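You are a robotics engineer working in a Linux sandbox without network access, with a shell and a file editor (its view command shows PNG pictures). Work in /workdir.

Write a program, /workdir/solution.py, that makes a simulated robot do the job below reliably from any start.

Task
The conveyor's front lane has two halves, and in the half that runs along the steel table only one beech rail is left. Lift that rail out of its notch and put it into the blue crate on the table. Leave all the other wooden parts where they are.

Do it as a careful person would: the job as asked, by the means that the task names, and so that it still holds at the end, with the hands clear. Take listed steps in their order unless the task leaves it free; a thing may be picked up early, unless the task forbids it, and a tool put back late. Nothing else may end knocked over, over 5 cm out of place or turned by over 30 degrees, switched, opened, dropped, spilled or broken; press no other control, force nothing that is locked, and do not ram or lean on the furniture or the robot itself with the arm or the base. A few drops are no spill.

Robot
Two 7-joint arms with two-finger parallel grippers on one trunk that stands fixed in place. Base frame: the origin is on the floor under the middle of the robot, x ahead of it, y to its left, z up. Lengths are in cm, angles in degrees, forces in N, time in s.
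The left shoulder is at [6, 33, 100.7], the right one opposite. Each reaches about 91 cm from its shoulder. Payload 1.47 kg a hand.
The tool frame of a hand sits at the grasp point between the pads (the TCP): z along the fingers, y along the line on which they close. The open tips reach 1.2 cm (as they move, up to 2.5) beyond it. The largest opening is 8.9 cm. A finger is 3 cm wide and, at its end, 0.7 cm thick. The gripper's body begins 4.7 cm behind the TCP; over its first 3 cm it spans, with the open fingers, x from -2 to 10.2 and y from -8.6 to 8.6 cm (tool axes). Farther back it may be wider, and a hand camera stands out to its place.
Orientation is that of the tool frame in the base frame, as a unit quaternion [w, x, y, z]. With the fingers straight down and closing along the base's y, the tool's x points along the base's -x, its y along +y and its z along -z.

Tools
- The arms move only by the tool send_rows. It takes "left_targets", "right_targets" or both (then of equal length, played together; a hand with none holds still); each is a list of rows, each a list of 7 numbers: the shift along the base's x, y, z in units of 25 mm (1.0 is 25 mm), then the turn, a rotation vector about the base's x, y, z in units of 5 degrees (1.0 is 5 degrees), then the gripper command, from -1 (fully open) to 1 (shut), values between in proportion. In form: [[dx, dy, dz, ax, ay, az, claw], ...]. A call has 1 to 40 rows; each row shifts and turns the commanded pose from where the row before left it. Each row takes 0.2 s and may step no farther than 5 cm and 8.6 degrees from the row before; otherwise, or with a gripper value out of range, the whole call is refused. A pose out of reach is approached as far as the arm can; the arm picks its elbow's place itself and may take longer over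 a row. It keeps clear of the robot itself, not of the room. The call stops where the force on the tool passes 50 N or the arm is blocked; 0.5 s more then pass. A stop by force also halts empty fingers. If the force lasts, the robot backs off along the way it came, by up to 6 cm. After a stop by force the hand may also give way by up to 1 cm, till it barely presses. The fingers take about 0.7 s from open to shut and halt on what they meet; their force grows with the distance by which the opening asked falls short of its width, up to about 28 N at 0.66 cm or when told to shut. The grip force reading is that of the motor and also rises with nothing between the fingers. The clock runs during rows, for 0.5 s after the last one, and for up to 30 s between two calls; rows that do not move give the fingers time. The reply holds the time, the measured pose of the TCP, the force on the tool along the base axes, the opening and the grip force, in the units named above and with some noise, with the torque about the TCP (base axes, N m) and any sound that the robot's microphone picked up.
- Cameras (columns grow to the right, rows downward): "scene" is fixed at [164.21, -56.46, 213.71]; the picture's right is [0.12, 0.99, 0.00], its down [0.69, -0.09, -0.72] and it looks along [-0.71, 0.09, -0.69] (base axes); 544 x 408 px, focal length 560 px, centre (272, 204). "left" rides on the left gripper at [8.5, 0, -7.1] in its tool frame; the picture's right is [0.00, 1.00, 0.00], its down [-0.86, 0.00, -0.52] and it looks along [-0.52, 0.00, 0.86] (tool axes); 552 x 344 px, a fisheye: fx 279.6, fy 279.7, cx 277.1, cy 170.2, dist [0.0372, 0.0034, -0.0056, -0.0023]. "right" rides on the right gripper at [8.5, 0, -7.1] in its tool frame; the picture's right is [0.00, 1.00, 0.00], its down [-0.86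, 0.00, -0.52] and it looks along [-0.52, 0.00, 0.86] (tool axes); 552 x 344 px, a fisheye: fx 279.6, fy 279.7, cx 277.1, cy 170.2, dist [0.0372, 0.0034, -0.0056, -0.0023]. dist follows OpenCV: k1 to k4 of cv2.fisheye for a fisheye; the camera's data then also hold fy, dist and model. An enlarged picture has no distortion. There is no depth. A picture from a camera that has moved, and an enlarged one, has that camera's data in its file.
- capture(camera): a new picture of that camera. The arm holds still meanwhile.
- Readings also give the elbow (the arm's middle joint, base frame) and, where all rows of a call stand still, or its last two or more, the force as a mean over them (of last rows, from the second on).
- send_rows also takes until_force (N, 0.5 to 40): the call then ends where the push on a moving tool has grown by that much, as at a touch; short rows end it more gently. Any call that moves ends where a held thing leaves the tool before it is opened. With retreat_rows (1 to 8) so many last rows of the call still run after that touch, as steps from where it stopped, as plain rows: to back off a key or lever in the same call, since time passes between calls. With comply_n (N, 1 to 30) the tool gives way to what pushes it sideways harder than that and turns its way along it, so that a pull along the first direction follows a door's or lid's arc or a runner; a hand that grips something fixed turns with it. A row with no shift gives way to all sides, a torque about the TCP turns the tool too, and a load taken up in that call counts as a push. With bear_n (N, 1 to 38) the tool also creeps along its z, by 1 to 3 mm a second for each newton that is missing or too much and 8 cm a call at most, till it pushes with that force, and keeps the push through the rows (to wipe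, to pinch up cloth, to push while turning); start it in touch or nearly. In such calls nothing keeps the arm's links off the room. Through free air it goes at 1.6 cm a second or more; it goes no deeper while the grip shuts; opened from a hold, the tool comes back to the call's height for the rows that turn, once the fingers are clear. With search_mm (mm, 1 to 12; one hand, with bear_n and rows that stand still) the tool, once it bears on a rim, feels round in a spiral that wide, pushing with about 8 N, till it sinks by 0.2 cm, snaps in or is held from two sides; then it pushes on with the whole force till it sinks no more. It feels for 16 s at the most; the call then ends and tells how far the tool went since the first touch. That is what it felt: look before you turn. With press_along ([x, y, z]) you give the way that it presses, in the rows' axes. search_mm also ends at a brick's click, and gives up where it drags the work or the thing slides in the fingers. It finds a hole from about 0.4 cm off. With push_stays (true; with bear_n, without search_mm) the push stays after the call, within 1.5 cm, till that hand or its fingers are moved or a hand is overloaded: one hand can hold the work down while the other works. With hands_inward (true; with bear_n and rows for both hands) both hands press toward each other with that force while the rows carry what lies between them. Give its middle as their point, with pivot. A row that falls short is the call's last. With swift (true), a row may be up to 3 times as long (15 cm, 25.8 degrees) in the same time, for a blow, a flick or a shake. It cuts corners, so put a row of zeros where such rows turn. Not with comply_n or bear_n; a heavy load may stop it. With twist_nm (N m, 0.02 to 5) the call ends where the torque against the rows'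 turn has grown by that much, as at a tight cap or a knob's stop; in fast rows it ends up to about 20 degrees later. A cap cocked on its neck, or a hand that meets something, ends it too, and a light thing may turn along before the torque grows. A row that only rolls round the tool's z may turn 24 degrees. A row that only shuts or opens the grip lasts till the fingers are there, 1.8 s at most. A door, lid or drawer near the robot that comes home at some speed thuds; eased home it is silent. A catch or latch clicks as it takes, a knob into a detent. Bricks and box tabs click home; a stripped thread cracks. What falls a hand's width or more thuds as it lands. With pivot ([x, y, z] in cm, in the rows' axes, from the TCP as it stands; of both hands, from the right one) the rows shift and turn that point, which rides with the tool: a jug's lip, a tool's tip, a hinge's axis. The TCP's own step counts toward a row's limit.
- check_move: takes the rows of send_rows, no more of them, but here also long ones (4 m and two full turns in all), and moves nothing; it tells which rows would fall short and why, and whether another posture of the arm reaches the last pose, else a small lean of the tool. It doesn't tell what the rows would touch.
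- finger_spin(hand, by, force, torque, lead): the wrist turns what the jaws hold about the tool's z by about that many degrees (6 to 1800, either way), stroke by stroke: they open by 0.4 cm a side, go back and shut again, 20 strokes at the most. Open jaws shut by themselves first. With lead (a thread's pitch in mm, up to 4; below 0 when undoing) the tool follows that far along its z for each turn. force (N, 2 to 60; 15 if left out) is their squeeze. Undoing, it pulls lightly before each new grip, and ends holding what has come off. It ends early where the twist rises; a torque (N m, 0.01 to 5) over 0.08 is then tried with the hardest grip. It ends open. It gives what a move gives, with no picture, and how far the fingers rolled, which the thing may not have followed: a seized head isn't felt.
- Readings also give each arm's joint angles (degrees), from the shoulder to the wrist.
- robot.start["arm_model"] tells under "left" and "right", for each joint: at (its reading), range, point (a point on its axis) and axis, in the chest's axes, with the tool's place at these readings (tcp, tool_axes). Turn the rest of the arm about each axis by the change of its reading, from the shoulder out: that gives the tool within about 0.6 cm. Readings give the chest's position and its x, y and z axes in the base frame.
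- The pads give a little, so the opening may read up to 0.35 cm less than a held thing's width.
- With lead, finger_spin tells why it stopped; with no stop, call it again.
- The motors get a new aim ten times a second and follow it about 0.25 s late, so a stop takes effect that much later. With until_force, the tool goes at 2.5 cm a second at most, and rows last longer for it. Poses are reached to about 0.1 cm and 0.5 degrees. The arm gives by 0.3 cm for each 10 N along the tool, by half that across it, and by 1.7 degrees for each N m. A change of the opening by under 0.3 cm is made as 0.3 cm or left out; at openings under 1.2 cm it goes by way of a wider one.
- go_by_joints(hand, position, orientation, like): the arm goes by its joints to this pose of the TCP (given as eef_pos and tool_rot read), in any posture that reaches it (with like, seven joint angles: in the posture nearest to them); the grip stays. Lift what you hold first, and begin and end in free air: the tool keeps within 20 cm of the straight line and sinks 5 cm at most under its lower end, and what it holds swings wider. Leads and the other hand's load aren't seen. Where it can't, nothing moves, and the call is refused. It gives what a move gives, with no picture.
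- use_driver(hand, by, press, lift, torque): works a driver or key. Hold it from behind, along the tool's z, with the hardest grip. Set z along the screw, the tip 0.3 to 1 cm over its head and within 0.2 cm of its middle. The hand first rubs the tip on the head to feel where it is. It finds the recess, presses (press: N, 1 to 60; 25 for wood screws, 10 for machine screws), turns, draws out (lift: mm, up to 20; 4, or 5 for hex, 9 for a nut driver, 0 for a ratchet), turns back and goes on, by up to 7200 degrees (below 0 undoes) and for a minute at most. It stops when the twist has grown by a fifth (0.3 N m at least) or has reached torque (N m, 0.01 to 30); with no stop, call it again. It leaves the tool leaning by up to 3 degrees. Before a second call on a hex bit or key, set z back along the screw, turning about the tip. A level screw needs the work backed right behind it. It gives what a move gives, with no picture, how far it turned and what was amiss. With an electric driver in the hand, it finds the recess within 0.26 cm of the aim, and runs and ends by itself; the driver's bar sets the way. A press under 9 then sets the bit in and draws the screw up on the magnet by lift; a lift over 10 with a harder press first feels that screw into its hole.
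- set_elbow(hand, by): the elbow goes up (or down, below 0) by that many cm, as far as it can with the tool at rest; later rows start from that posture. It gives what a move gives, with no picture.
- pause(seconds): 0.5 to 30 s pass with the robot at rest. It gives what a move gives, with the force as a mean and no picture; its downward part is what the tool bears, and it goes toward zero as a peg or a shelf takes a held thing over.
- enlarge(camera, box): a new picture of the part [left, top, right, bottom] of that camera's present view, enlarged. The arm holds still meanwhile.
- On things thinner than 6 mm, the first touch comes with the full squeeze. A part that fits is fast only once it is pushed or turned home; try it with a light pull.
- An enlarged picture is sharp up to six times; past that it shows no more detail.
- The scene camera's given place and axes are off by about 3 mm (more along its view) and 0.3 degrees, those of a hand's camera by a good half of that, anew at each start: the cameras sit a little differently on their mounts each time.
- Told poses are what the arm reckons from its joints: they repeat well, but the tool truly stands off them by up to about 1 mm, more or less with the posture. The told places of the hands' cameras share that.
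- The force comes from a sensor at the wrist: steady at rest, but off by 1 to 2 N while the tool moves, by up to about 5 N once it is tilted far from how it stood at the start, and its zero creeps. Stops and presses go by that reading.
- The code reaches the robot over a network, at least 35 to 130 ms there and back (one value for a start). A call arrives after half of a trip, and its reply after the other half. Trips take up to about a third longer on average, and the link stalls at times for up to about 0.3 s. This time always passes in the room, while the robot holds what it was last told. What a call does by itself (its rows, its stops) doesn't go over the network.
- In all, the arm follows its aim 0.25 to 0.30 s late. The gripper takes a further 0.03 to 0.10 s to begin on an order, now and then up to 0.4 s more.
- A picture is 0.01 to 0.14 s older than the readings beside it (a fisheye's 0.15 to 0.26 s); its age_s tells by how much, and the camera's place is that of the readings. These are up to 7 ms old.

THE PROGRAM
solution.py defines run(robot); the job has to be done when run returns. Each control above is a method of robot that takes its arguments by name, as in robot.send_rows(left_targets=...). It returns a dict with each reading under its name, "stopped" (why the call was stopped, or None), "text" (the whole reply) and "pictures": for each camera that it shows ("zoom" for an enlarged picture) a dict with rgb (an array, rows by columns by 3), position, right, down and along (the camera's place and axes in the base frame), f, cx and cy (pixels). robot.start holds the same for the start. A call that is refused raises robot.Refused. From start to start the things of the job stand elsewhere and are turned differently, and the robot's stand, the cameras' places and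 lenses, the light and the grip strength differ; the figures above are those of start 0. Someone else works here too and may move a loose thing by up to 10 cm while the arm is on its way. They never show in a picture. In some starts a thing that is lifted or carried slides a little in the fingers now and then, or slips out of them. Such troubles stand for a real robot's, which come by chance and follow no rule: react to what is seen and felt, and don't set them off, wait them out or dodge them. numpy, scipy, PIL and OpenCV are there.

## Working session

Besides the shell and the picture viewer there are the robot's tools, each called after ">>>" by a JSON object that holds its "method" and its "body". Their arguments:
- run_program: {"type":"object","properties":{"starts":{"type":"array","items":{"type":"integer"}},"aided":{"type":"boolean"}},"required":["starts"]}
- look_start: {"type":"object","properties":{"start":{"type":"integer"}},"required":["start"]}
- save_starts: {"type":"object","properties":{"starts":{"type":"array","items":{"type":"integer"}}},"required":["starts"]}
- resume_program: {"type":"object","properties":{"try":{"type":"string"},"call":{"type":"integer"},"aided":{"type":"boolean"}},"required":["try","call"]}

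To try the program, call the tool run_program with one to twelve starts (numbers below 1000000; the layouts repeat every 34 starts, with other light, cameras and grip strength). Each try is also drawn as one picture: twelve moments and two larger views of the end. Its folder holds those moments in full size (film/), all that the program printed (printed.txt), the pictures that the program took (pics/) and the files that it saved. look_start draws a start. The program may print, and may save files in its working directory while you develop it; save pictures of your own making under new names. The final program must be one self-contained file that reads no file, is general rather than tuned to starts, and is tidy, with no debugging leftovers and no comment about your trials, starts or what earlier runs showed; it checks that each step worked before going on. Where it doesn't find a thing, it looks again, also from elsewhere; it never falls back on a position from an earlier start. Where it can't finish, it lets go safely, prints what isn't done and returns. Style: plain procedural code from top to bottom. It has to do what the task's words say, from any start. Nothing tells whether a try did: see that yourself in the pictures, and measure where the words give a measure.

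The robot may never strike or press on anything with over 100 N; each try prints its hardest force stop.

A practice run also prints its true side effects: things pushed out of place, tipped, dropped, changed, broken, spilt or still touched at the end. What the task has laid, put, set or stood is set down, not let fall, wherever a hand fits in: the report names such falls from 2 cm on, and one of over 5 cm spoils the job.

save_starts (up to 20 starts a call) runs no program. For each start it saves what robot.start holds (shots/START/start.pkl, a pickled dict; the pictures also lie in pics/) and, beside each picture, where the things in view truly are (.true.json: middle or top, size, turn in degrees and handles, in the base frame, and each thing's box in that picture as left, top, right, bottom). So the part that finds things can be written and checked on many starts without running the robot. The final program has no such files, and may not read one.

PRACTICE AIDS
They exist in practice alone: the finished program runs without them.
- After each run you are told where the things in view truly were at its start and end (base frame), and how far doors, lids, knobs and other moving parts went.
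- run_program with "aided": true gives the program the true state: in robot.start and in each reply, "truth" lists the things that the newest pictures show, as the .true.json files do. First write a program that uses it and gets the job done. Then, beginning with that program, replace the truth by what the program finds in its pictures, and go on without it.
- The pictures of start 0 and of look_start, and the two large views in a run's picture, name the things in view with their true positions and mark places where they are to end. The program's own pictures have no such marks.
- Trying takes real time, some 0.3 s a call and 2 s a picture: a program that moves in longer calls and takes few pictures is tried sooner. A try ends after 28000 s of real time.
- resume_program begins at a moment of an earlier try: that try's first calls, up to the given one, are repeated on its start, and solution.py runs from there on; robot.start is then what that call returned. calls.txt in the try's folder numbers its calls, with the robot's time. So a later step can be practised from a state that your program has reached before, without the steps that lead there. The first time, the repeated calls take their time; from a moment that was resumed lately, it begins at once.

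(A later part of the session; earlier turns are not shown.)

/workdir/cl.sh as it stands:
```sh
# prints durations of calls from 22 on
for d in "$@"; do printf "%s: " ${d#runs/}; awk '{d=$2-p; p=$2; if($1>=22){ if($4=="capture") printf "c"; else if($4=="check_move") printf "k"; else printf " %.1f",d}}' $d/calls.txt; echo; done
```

View /workdir/runs/022_start1027/film.png

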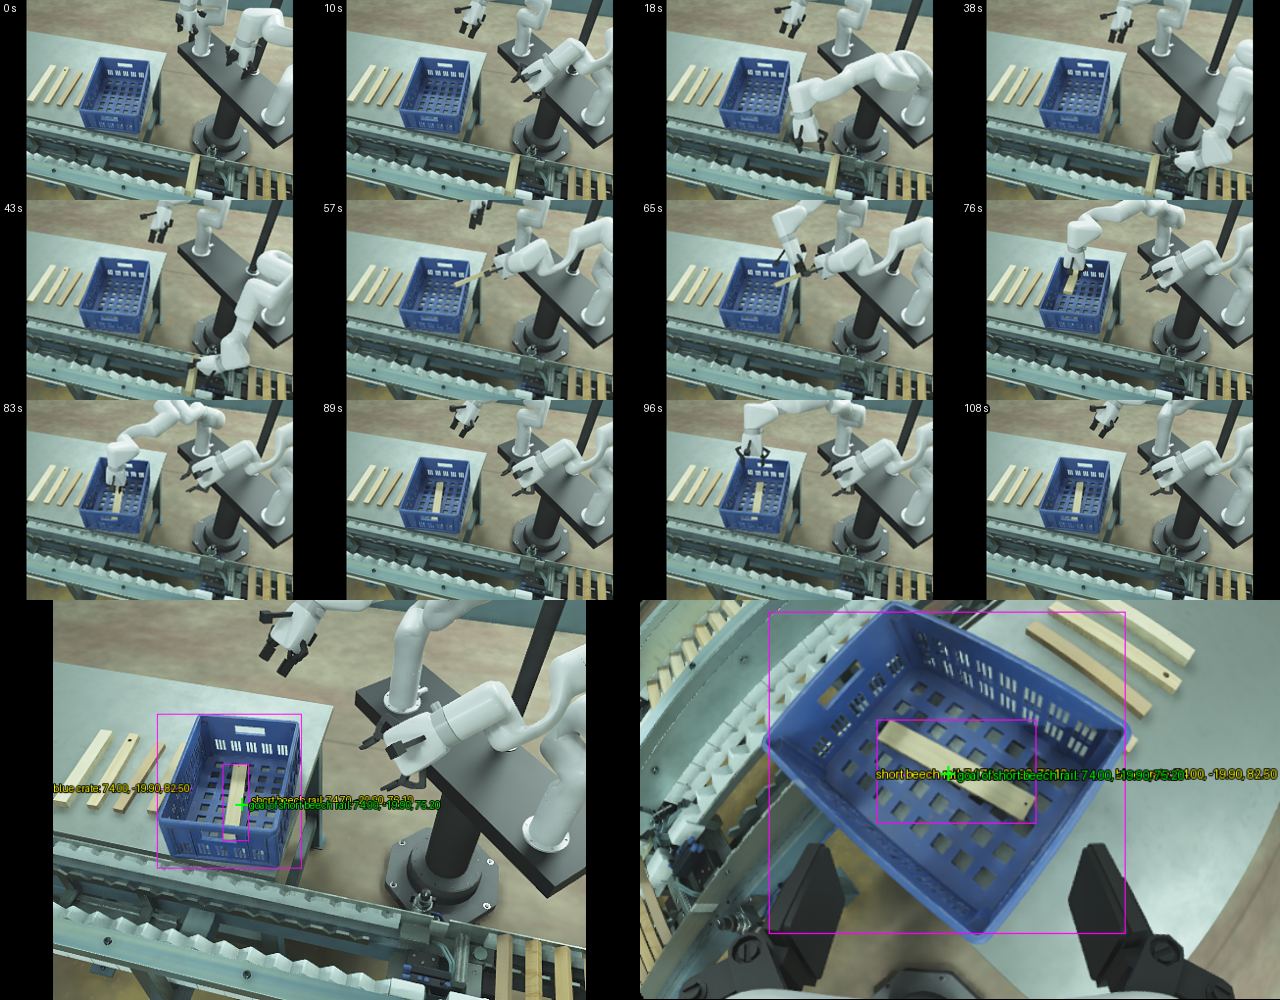

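>>> {"method": "run_program", "body": {"starts": [1044,1045,1046,1047,1048,1049,1050,1051,1052,1053,1054,1074]}}

```text
start 1044: the program ran to its end; ended at 107 s after 56 calls; force stops 0; side effects: none; picture: runs/024_start1044/film.png
truly, at the start (base frame, cm): short beech rail middle [58.9, 32.4, 72.8], turned 45.0 degrees; good crate top [50.6, -43.0, 75.2], turned 48.0 degrees
truly, at the end (base frame, cm): short beech rail middle [50.7, -43.5, 76.1], turned 48.0 degrees; good crate top [50.6, -43.0, 75.2], turned 48.0 degrees; blue crate middle [50.6, -43.0, 82.5], turned 48.0 degrees
truly, parts that move: pressure knob turns from 0 (shut) to 1440 (open) degrees: 1440 at the start, 1440 to 1440 on the way, 1440 at the end
Done: the rail lies in the crate.

start 1045: the program ran to its end; ended at 117 s after 57 calls; force stops 0; side effects: none; picture: runs/024_start1045/film.png
truly, at the start (base frame, cm): short beech rail middle [62.4, 28.9, 72.8], turned 45.0 degrees; good crate top [68.2, -36.5, 75.2], turned 44.0 degrees; pressure knob middle [41.1, 19.0, 70.5], turned to 1440.0 degrees (shut 0.0, open 1440.0)
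truly, at the end (base frame, cm): short beech rail middle [68.3, -36.9, 76.1], turned 45.0 degrees; good crate top [68.2, -36.5, 75.2], turned 44.0 degrees; blue crate middle [68.2, -36.5, 82.5], turned 44.0 degrees
truly, parts that move: pressure knob turns from 0 (shut) to 1440 (open) degrees: 1440 at the start, 1440 to 1440 on the way, 1440 at the end
Done: the rail lies in the crate.

start 1046: the program ran to its end; ended at 114 s after 57 calls; force stops 0; side effects: none; picture: runs/024_start1046/film.png
truly, at the start (base frame, cm): short beech rail middle [62.4, 35.9, 72.8], turned 45.0 degrees; good crate top [68.3, -23.9, 75.2], turned -136.0 degrees
truly, at the end (base frame, cm): short beech rail middle [68.5, -23.7, 76.1], turned 43.0 degrees; good crate top [68.3, -23.9, 75.2], turned -136.0 degrees; blue crate middle [68.3, -23.9, 82.5], turned -136.0 degrees
truly, parts that move: pressure knob turns from 0 (shut) to 1440 (open) degrees: 1440 at the start, 1440 to 1440 on the way, 1440 at the end; walking beam slides from 0 (shut) to 67 (open) mm: 0 at the start, 0 to 0 on the way, 0 at the end
Done: the rail lies in the crate.

start 1047: the program ran to its end; ended at 124 s after 61 calls; force stops 0; side effects: none; picture: runs/024_start1047/film.png
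truly, at the start (base frame, cm): short beech rail middle [58.9, 32.4, 72.8], turned 45.0 degrees; good crate top [52.9, -35.8, 75.2], turned 44.0 degrees; pressure knob middle [37.6, 22.5, 70.5], turned to 1440.0 degrees (shut 0.0, open 1440.0)
truly, at the end (base frame, cm): short beech rail middle [52.8, -36.3, 76.1], turned 43.0 degrees; good crate top [52.9, -35.8, 75.2], turned 44.0 degrees; blue crate middle [52.9, -35.8, 82.5], turned 44.0 degrees
truly, parts that move: pressure knob turns from 0 (shut) to 1440 (open) degrees: 1440 at the start, 1440 to 1440 on the way, 1440 at the end
Done: the rail lies in the crate.

start 1048: the program ran to its end; ended at 127 s after 61 calls; force stops 0; side effects: none; picture: runs/024_start1048/film.png
truly, at the start (base frame, cm): short beech rail middle [62.4, 35.9, 72.8], turned 45.0 degrees; good crate top [70.5, -21.5, 75.2], turned -39.0 degrees
truly, at the end (base frame, cm): short beech rail middle [71.2, -22.1, 76.1], turned -39.0 degrees; good crate top [70.5, -21.5, 75.2], turned -39.0 degrees; blue crate middle [70.5, -21.5, 82.5], turned -39.0 degrees
truly, parts that move: pressure knob turns from 0 (shut) to 1440 (open) degrees: 1440 at the start, 1440 to 1440 on the way, 1440 at the end; walking beam slides from 0 (shut) to 67 (open) mm: 0 at the start, 0 to 0 on the way, 0 at the end
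Done: the rail lies in the crate.

start 1049: the program ran to its end; ended at 119 s after 57 calls; force stops 0; side effects: none; picture: runs/024_start1049/film.png
truly, at the start (base frame, cm): short beech rail middle [62.4, 35.9, 72.8], turned 45.0 degrees; good crate top [57.9, -32.6, 75.2], turned 42.0 degrees; stained beech stretcher middle [37.6, 60.5, 72.5], turned 45.0 degrees; thin beech stretcher middle [33.0, 65.4, 72.5], turned 45.0 degrees; thin beech stretcher middle [42.5, 55.9, 72.5], turned 45.0 degrees; thin beech stretcher middle [28.2, 70.1, 72.5], turned 45.0 degrees; thin beech stretcher middle [23.3, 74.8, 72.5], turned 45.0 degrees; white plastic chip middle [56.2, 59.5, 73.8], turned -33.0 degrees
truly, at the end (base frame, cm): short beech rail middle [58.1, -32.5, 76.1], turned 42.0 degrees; good crate top [57.9, -32.6, 75.2], turned 42.0 degrees; blue crate middle [57.9, -32.6, 82.5], turned 42.0 degrees
truly, parts that move: pressure knob turns from 0 (shut) to 1440 (open) degrees: 1440 at the start, 1440 to 1440 on the way, 1440 at the end
Done: the rail lies in the crate.

start 1050: the program ran to its end; ended at 117 s after 57 calls; force stops 0; side effects: none; picture: runs/024_start1050/film.png
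truly, at the start (base frame, cm): short beech rail middle [58.9, 32.4, 72.8], turned 45.0 degrees; good crate top [69.4, -23.8, 75.2], turned 41.0 degrees
truly, at the end (base frame, cm): short beech rail middle [69.6, -24.7, 76.1], turned 40.0 degrees; good crate top [69.4, -23.8, 75.2], turned 41.0 degrees; blue crate middle [69.4, -23.8, 82.5], turned 41.0 degrees
truly, parts that move: pressure knob turns from 0 (shut) to 1440 (open) degrees: 1440 at the start, 1440 to 1440 on the way, 1440 at the end; walking beam slides from 0 (shut) to 67 (open) mm: 0 at the start, 0 to 0 on the way, 0 at the end
Done: the rail lies in the crate.

start 1051: the program ran to its end; ended at 114 s after 57 calls; force stops 0; side effects: none; picture: runs/024_start1051/film.png
truly, at the start (base frame, cm): short beech rail middle [62.4, 35.9, 72.8], turned 45.0 degrees; good crate top [58.3, -38.7, 75.2], turned 56.0 degrees
truly, at the end (base frame, cm): short beech rail middle [58.2, -39.0, 76.1], turned 56.0 degrees; good crate top [58.3, -38.7, 75.2], turned 56.0 degrees; blue crate middle [58.3, -38.7, 82.5], turned 56.0 degrees
truly, parts that move: pressure knob turns from 0 (shut) to 1440 (open) degrees: 1440 at the start, 1440 to 1440 on the way, 1440 at the end
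Done: the rail lies in the crate.

start 1052: the program ran to its end; ended at 120 s after 61 calls; force stops 0; side effects: none; picture: runs/024_start1052/film.png
truly, at the start (base frame, cm): short beech rail middle [62.4, 28.9, 72.8], turned 45.0 degrees; good crate top [69.3, -29.5, 75.2], turned 65.0 degrees
truly, at the end (base frame, cm): short beech rail middle [69.6, -30.3, 76.1], turned 65.0 degrees; good crate top [69.3, -29.5, 75.2], turned 65.0 degrees; blue crate middle [69.3, -29.5, 82.5], turned 65.0 degrees
truly, parts that move: pressure knob turns from 0 (shut) to 1440 (open) degrees: 1440 at the start, 1440 to 1440 on the way, 1440 at the end; walking beam slides from 0 (shut) to 67 (open) mm: 0 at the start, 0 to 0 on the way, 0 at the end
Done: the rail lies in the crate.

start 1053: the program ran to its end; ended at 118 s after 57 calls; force stops 0; side effects: none; picture: runs/024_start1053/film.png
truly, at the start (base frame, cm): short beech rail middle [69.5, 35.9, 72.8], turned 45.0 degrees; good crate top [69.3, -26.9, 75.2], turned -126.0 degrees; pressure knob middle [48.2, 26.0, 70.5], turned to 1440.0 degrees (shut 0.0, open 1440.0)
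truly, at the end (base frame, cm): short beech rail middle [69.6, -27.3, 76.1], turned 54.0 degrees; good crate top [69.3, -26.9, 75.2], turned -126.0 degrees; blue crate middle [69.3, -26.9, 82.5], turned -126.0 degrees
truly, parts that move: pressure knob turns from 0 (shut) to 1440 (open) degrees: 1440 at the start, 1440 to 1440 on the way, 1440 at the end
Done: the rail lies in the crate.

start 1054: the program ran to its end; ended at 145 s after 79 calls; force stops 0; side effects: none; picture: runs/024_start1054/film.png
truly, at the start (base frame, cm): short beech rail middle [64.5, -18.8, 72.8], turned 0.0 degrees; good crate top [22.6, -70.2, 75.2], turned 177.0 degrees; pressure knob middle [42.5, -10.7, 70.5], turned to 1440.0 degrees (shut 0.0, open 1440.0)
truly, at the end (base frame, cm): short beech rail middle [21.8, -70.5, 76.1], turned -2.0 degrees; good crate top [22.6, -70.2, 75.2], turned 177.0 degrees
truly, parts that move: pressure knob turns from 0 (shut) to 1440 (open) degrees: 1440 at the start, 1440 to 1440 on the way, 1440 at the end
Done: the rail lies in the crate.

start 1074: the program ran to its end; ended at 98 s after 48 calls; force stops 0; side effects: none; picture: runs/024_start1074/film.png
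truly, at the start (base frame, cm): short beech rail middle [69.5, -18.8, 72.8], turned 0.0 degrees; good crate top [37.6, -65.3, 75.2], turned 178.0 degrees
truly, at the end (base frame, cm): short beech rail middle [38.1, -65.0, 76.1], turned -2.0 degrees; good crate top [37.6, -65.3, 75.2], turned 178.0 degrees; blue crate middle [37.6, -65.3, 82.5], turned 178.0 degrees
truly, parts that move: pressure knob turns from 0 (shut) to 1440 (open) degrees: 1440 at the start, 1440 to 1440 on the way, 1440 at the end; walking beam slides from 0 (shut) to 67 (open) mm: 0 at the start, 0 to 0 on the way, 0 at the end
Done: the rail lies in the crate.
```

```bash
cd /workdir && sh cl.sh runs/024_start* | cut -c1-190; cmp main.py solution.py && for d in runs/02[2-4]_start*; do cmp -s $d/solution.py solution.py || echo differs $d; done; grep -nE "open\(|truth|print\(|import " solution.py
```

```text
024_start1044:  5.3 1.7 2.0 1.7 3.0 1.9 2.6cc 3.2 5.0 1.7 1.4 1.9 2.0 4.3ccc 4.7 1.8 1.5 1.2 2.7ccc 4.7c 1.9c 2.2c 8.2 2.6
024_start1045:  5.4 1.7 2.3 1.6 3.1 1.9 2.5cc 3.1 5.0 1.7 1.7 2.1 2.2 3.9ccc 10.6 2.9 1.6 2.5 1.3 2.9ccc 4.8c 1.9c 1.9c 8.0 2.4
024_start1046:  5.4 1.6 1.9 1.7 2.9 1.8 2.9cc 3.0 5.0 1.6 1.4 2.0 2.2 3.0ccc 10.4 2.9 1.6 2.4 1.2 2.8ccc 4.8c 1.8c 1.8c 8.1 2.6
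024_start1047:  5.5 1.7 2.1 1.7 3.1 1.8 2.7cc 2.8 1.9cc 3.3 5.1 1.7 1.7 2.1 1.5 3.9ccc 10.4 2.8 1.5 2.5 1.3 2.8ccc 4.5c 1.9c 1.9c 8.0 2.5
024_start1048:  5.3 1.8 2.3 1.7 3.1 1.9 2.9cc 2.8 1.8cc 3.3 5.2 1.7 1.8 2.1 1.9 3.8ccc 10.7 3.1 1.8 3.3 1.3 2.7ccc 5.1c 2.0c 1.9c 8.0 2.5
024_start1049:  5.4 1.7 2.2 1.7 3.0 1.9 2.8cc 3.4 5.0 1.7 1.8 1.9 2.0 3.5ccc 11.2 2.9 2.6 2.5 1.2 2.6ccc 4.7c 1.9c 1.9c 8.1 2.5
024_start1050:  5.4 1.7 2.1 1.6 3.1 1.9 2.6cc 3.0 5.1 1.6 1.7 2.0 2.3 3.2ccc 10.5 2.9 1.5 2.5 1.2 2.9ccc 4.5c 1.9c 1.9c 7.4 2.7
024_start1051:  5.3 1.6 2.0 1.7 3.0 1.8 2.8cc 3.0 5.0 1.6 1.5 1.8 2.0 3.8ccc 10.4 2.8 1.6 2.4 1.3 3.0ccc 4.6c 1.9c 1.8c 7.7 2.8
024_start1052:  5.4 2.0 2.3 1.6 3.0 1.8 2.4cc 2.6 1.9cc 3.3 5.0 1.7 1.6 2.0 1.8 3.4ccc 10.5 2.8 1.4 2.5 1.2 3.2ccc 4.9c 1.9c 1.9c 7.5 3.0
024_start1053:  5.5 1.7 2.2 1.7 3.1 1.9 3.1cc 3.2 5.1 1.7 1.7 2.1 2.2 3.3ccc 10.5 2.9 1.7 2.4 1.3 3.1ccc 4.7c 1.9c 1.9c 7.7 2.8
024_start1054:  5.2 1.6 2.0 1.6 1.5 1.2 1.8 1.4 1.2 2.5ccc 7.0c 1.8c 1.8c 2.0 5.2c 1.9c 1.8ckk 1.2 2.0 2.0c 5.2 1.6 2.0 1.5 2.8 2.0 5.4ccc 4.0 1.8 1.4 1.2 4.0ccc 6.3c 1.8c 1.8c 7.5 3.1
024_start1074:  5.3 1.6 2.1 1.6 3.0 1.9 4.8ccc 10.9 2.8 1.4 2.4 1.3 3.2ccc 5.7c 1.9c 1.9c 7.5 2.6
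6:import itertools
8:import cv2
9:import numpy as np
10:from scipy.spatial.transform import Rotation
713:        print("Not done: the lone rail and the crate were not both found; nothing was moved.")
730:        print("Done: the rail lies in the crate.")
732:        print("Not done: the rail is not to be seen in the crate or near where it was last held.")
734:        print("Not done: the rail could not be brought from where it lies into the crate.")
```

```bash
cd /workdir && python3 - <<'E'
from PIL import Image, ImageDraw
runs=['022_start1021','023_start1035','023_start1040','024_start1044']
out=Image.new('RGB',(1280,200*6))
y=0
for r in runs:
    im=Image.open(f'runs/{r}/film.png'); 
    import glob,re
    ts=[int(re.search(r'_(\d+)s',f.split('/')[-1]).group(1)) for f in sorted(glob.glob(f'runs/{r}/film/*.png'))]
    print(r,ts)
    i0=5 if r.endswith('1040') else 6
    for k in range(4):
        i=i0+k; out.paste(im.crop((i%4*320,i//4*200,i%4*320+320,i//4*200+200)),(k*320,y))
    ImageDraw.Draw(out).text((30,y+185),r,fill='yellow'); y+=200
im=Image.open('runs/024_start1054/film.png')
for k,i in enumerate(range(2,10)):
    out.paste(im.crop((i%4*320,i//4*200,i%4*320+320,i//4*200+200)),(k%4*320,y+k//4*200))
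ImageDraw.Draw(out).text((30,y+185),'1054',fill='yellow')
out.save('pics/slips.png')
E
```

```text
022_start1021 [0, 7, 18, 31, 37, 47, 55, 68, 74, 79, 95, 97]
023_start1035 [0, 11, 20, 39, 50, 58, 72, 77, 84, 91, 96, 111]
023_start1040 [0, 7, 11, 29, 35, 40, 46, 51, 56, 68, 81, 83]
024_start1044 [0, 11, 19, 36, 41, 54, 63, 74, 81, 86, 91, 107]
```

View /workdir/pics/slips.png

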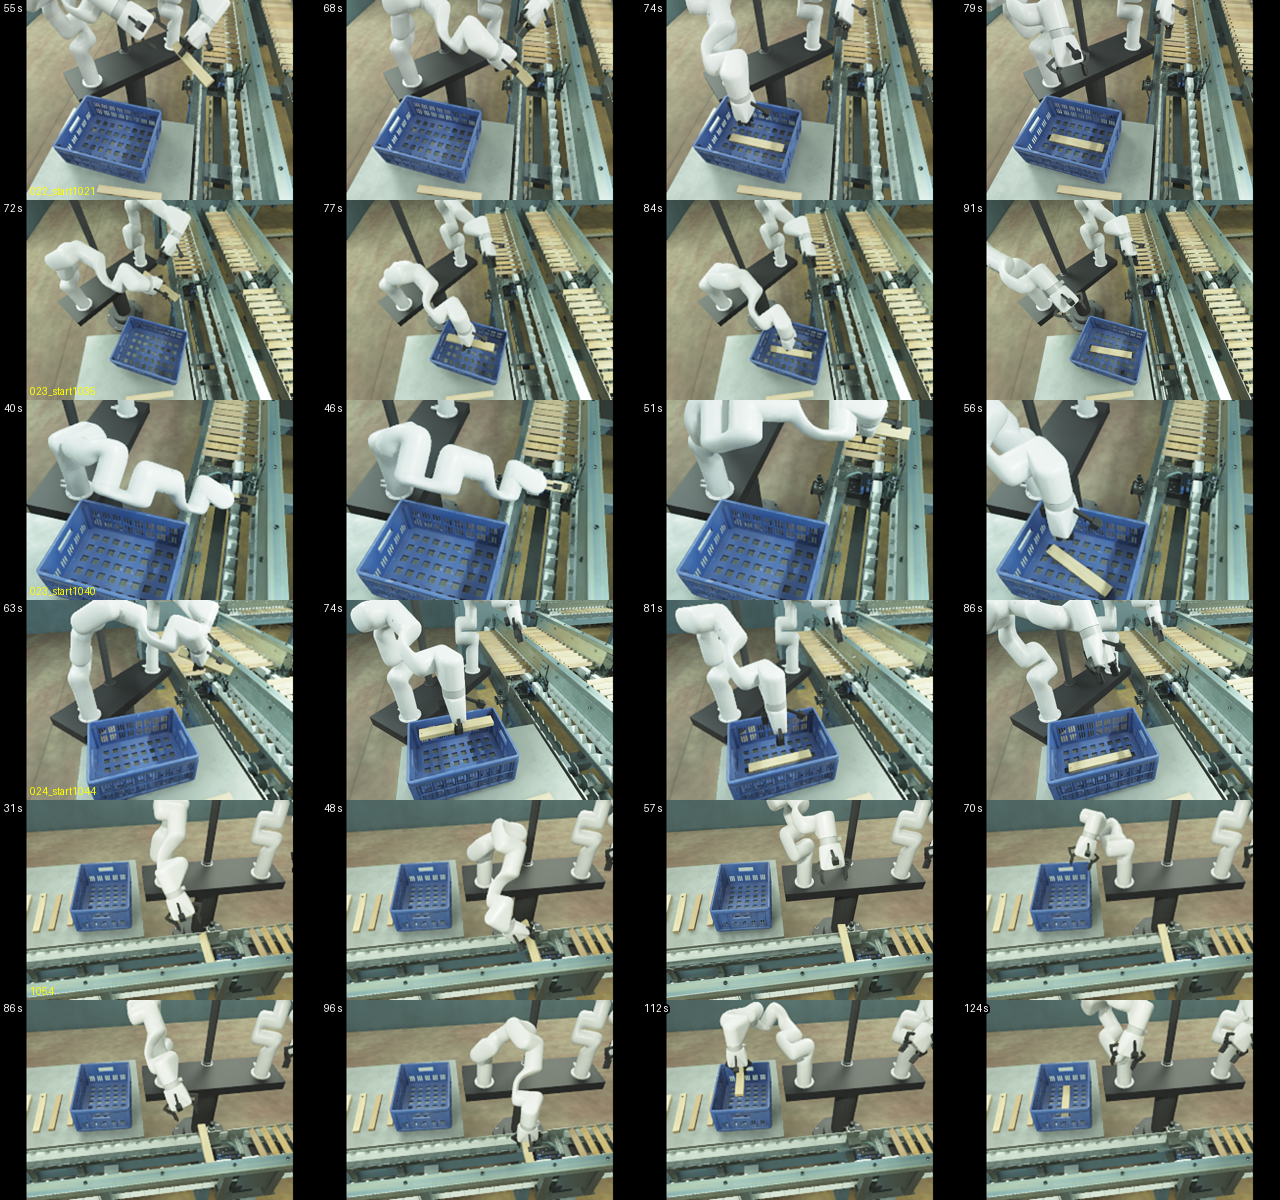

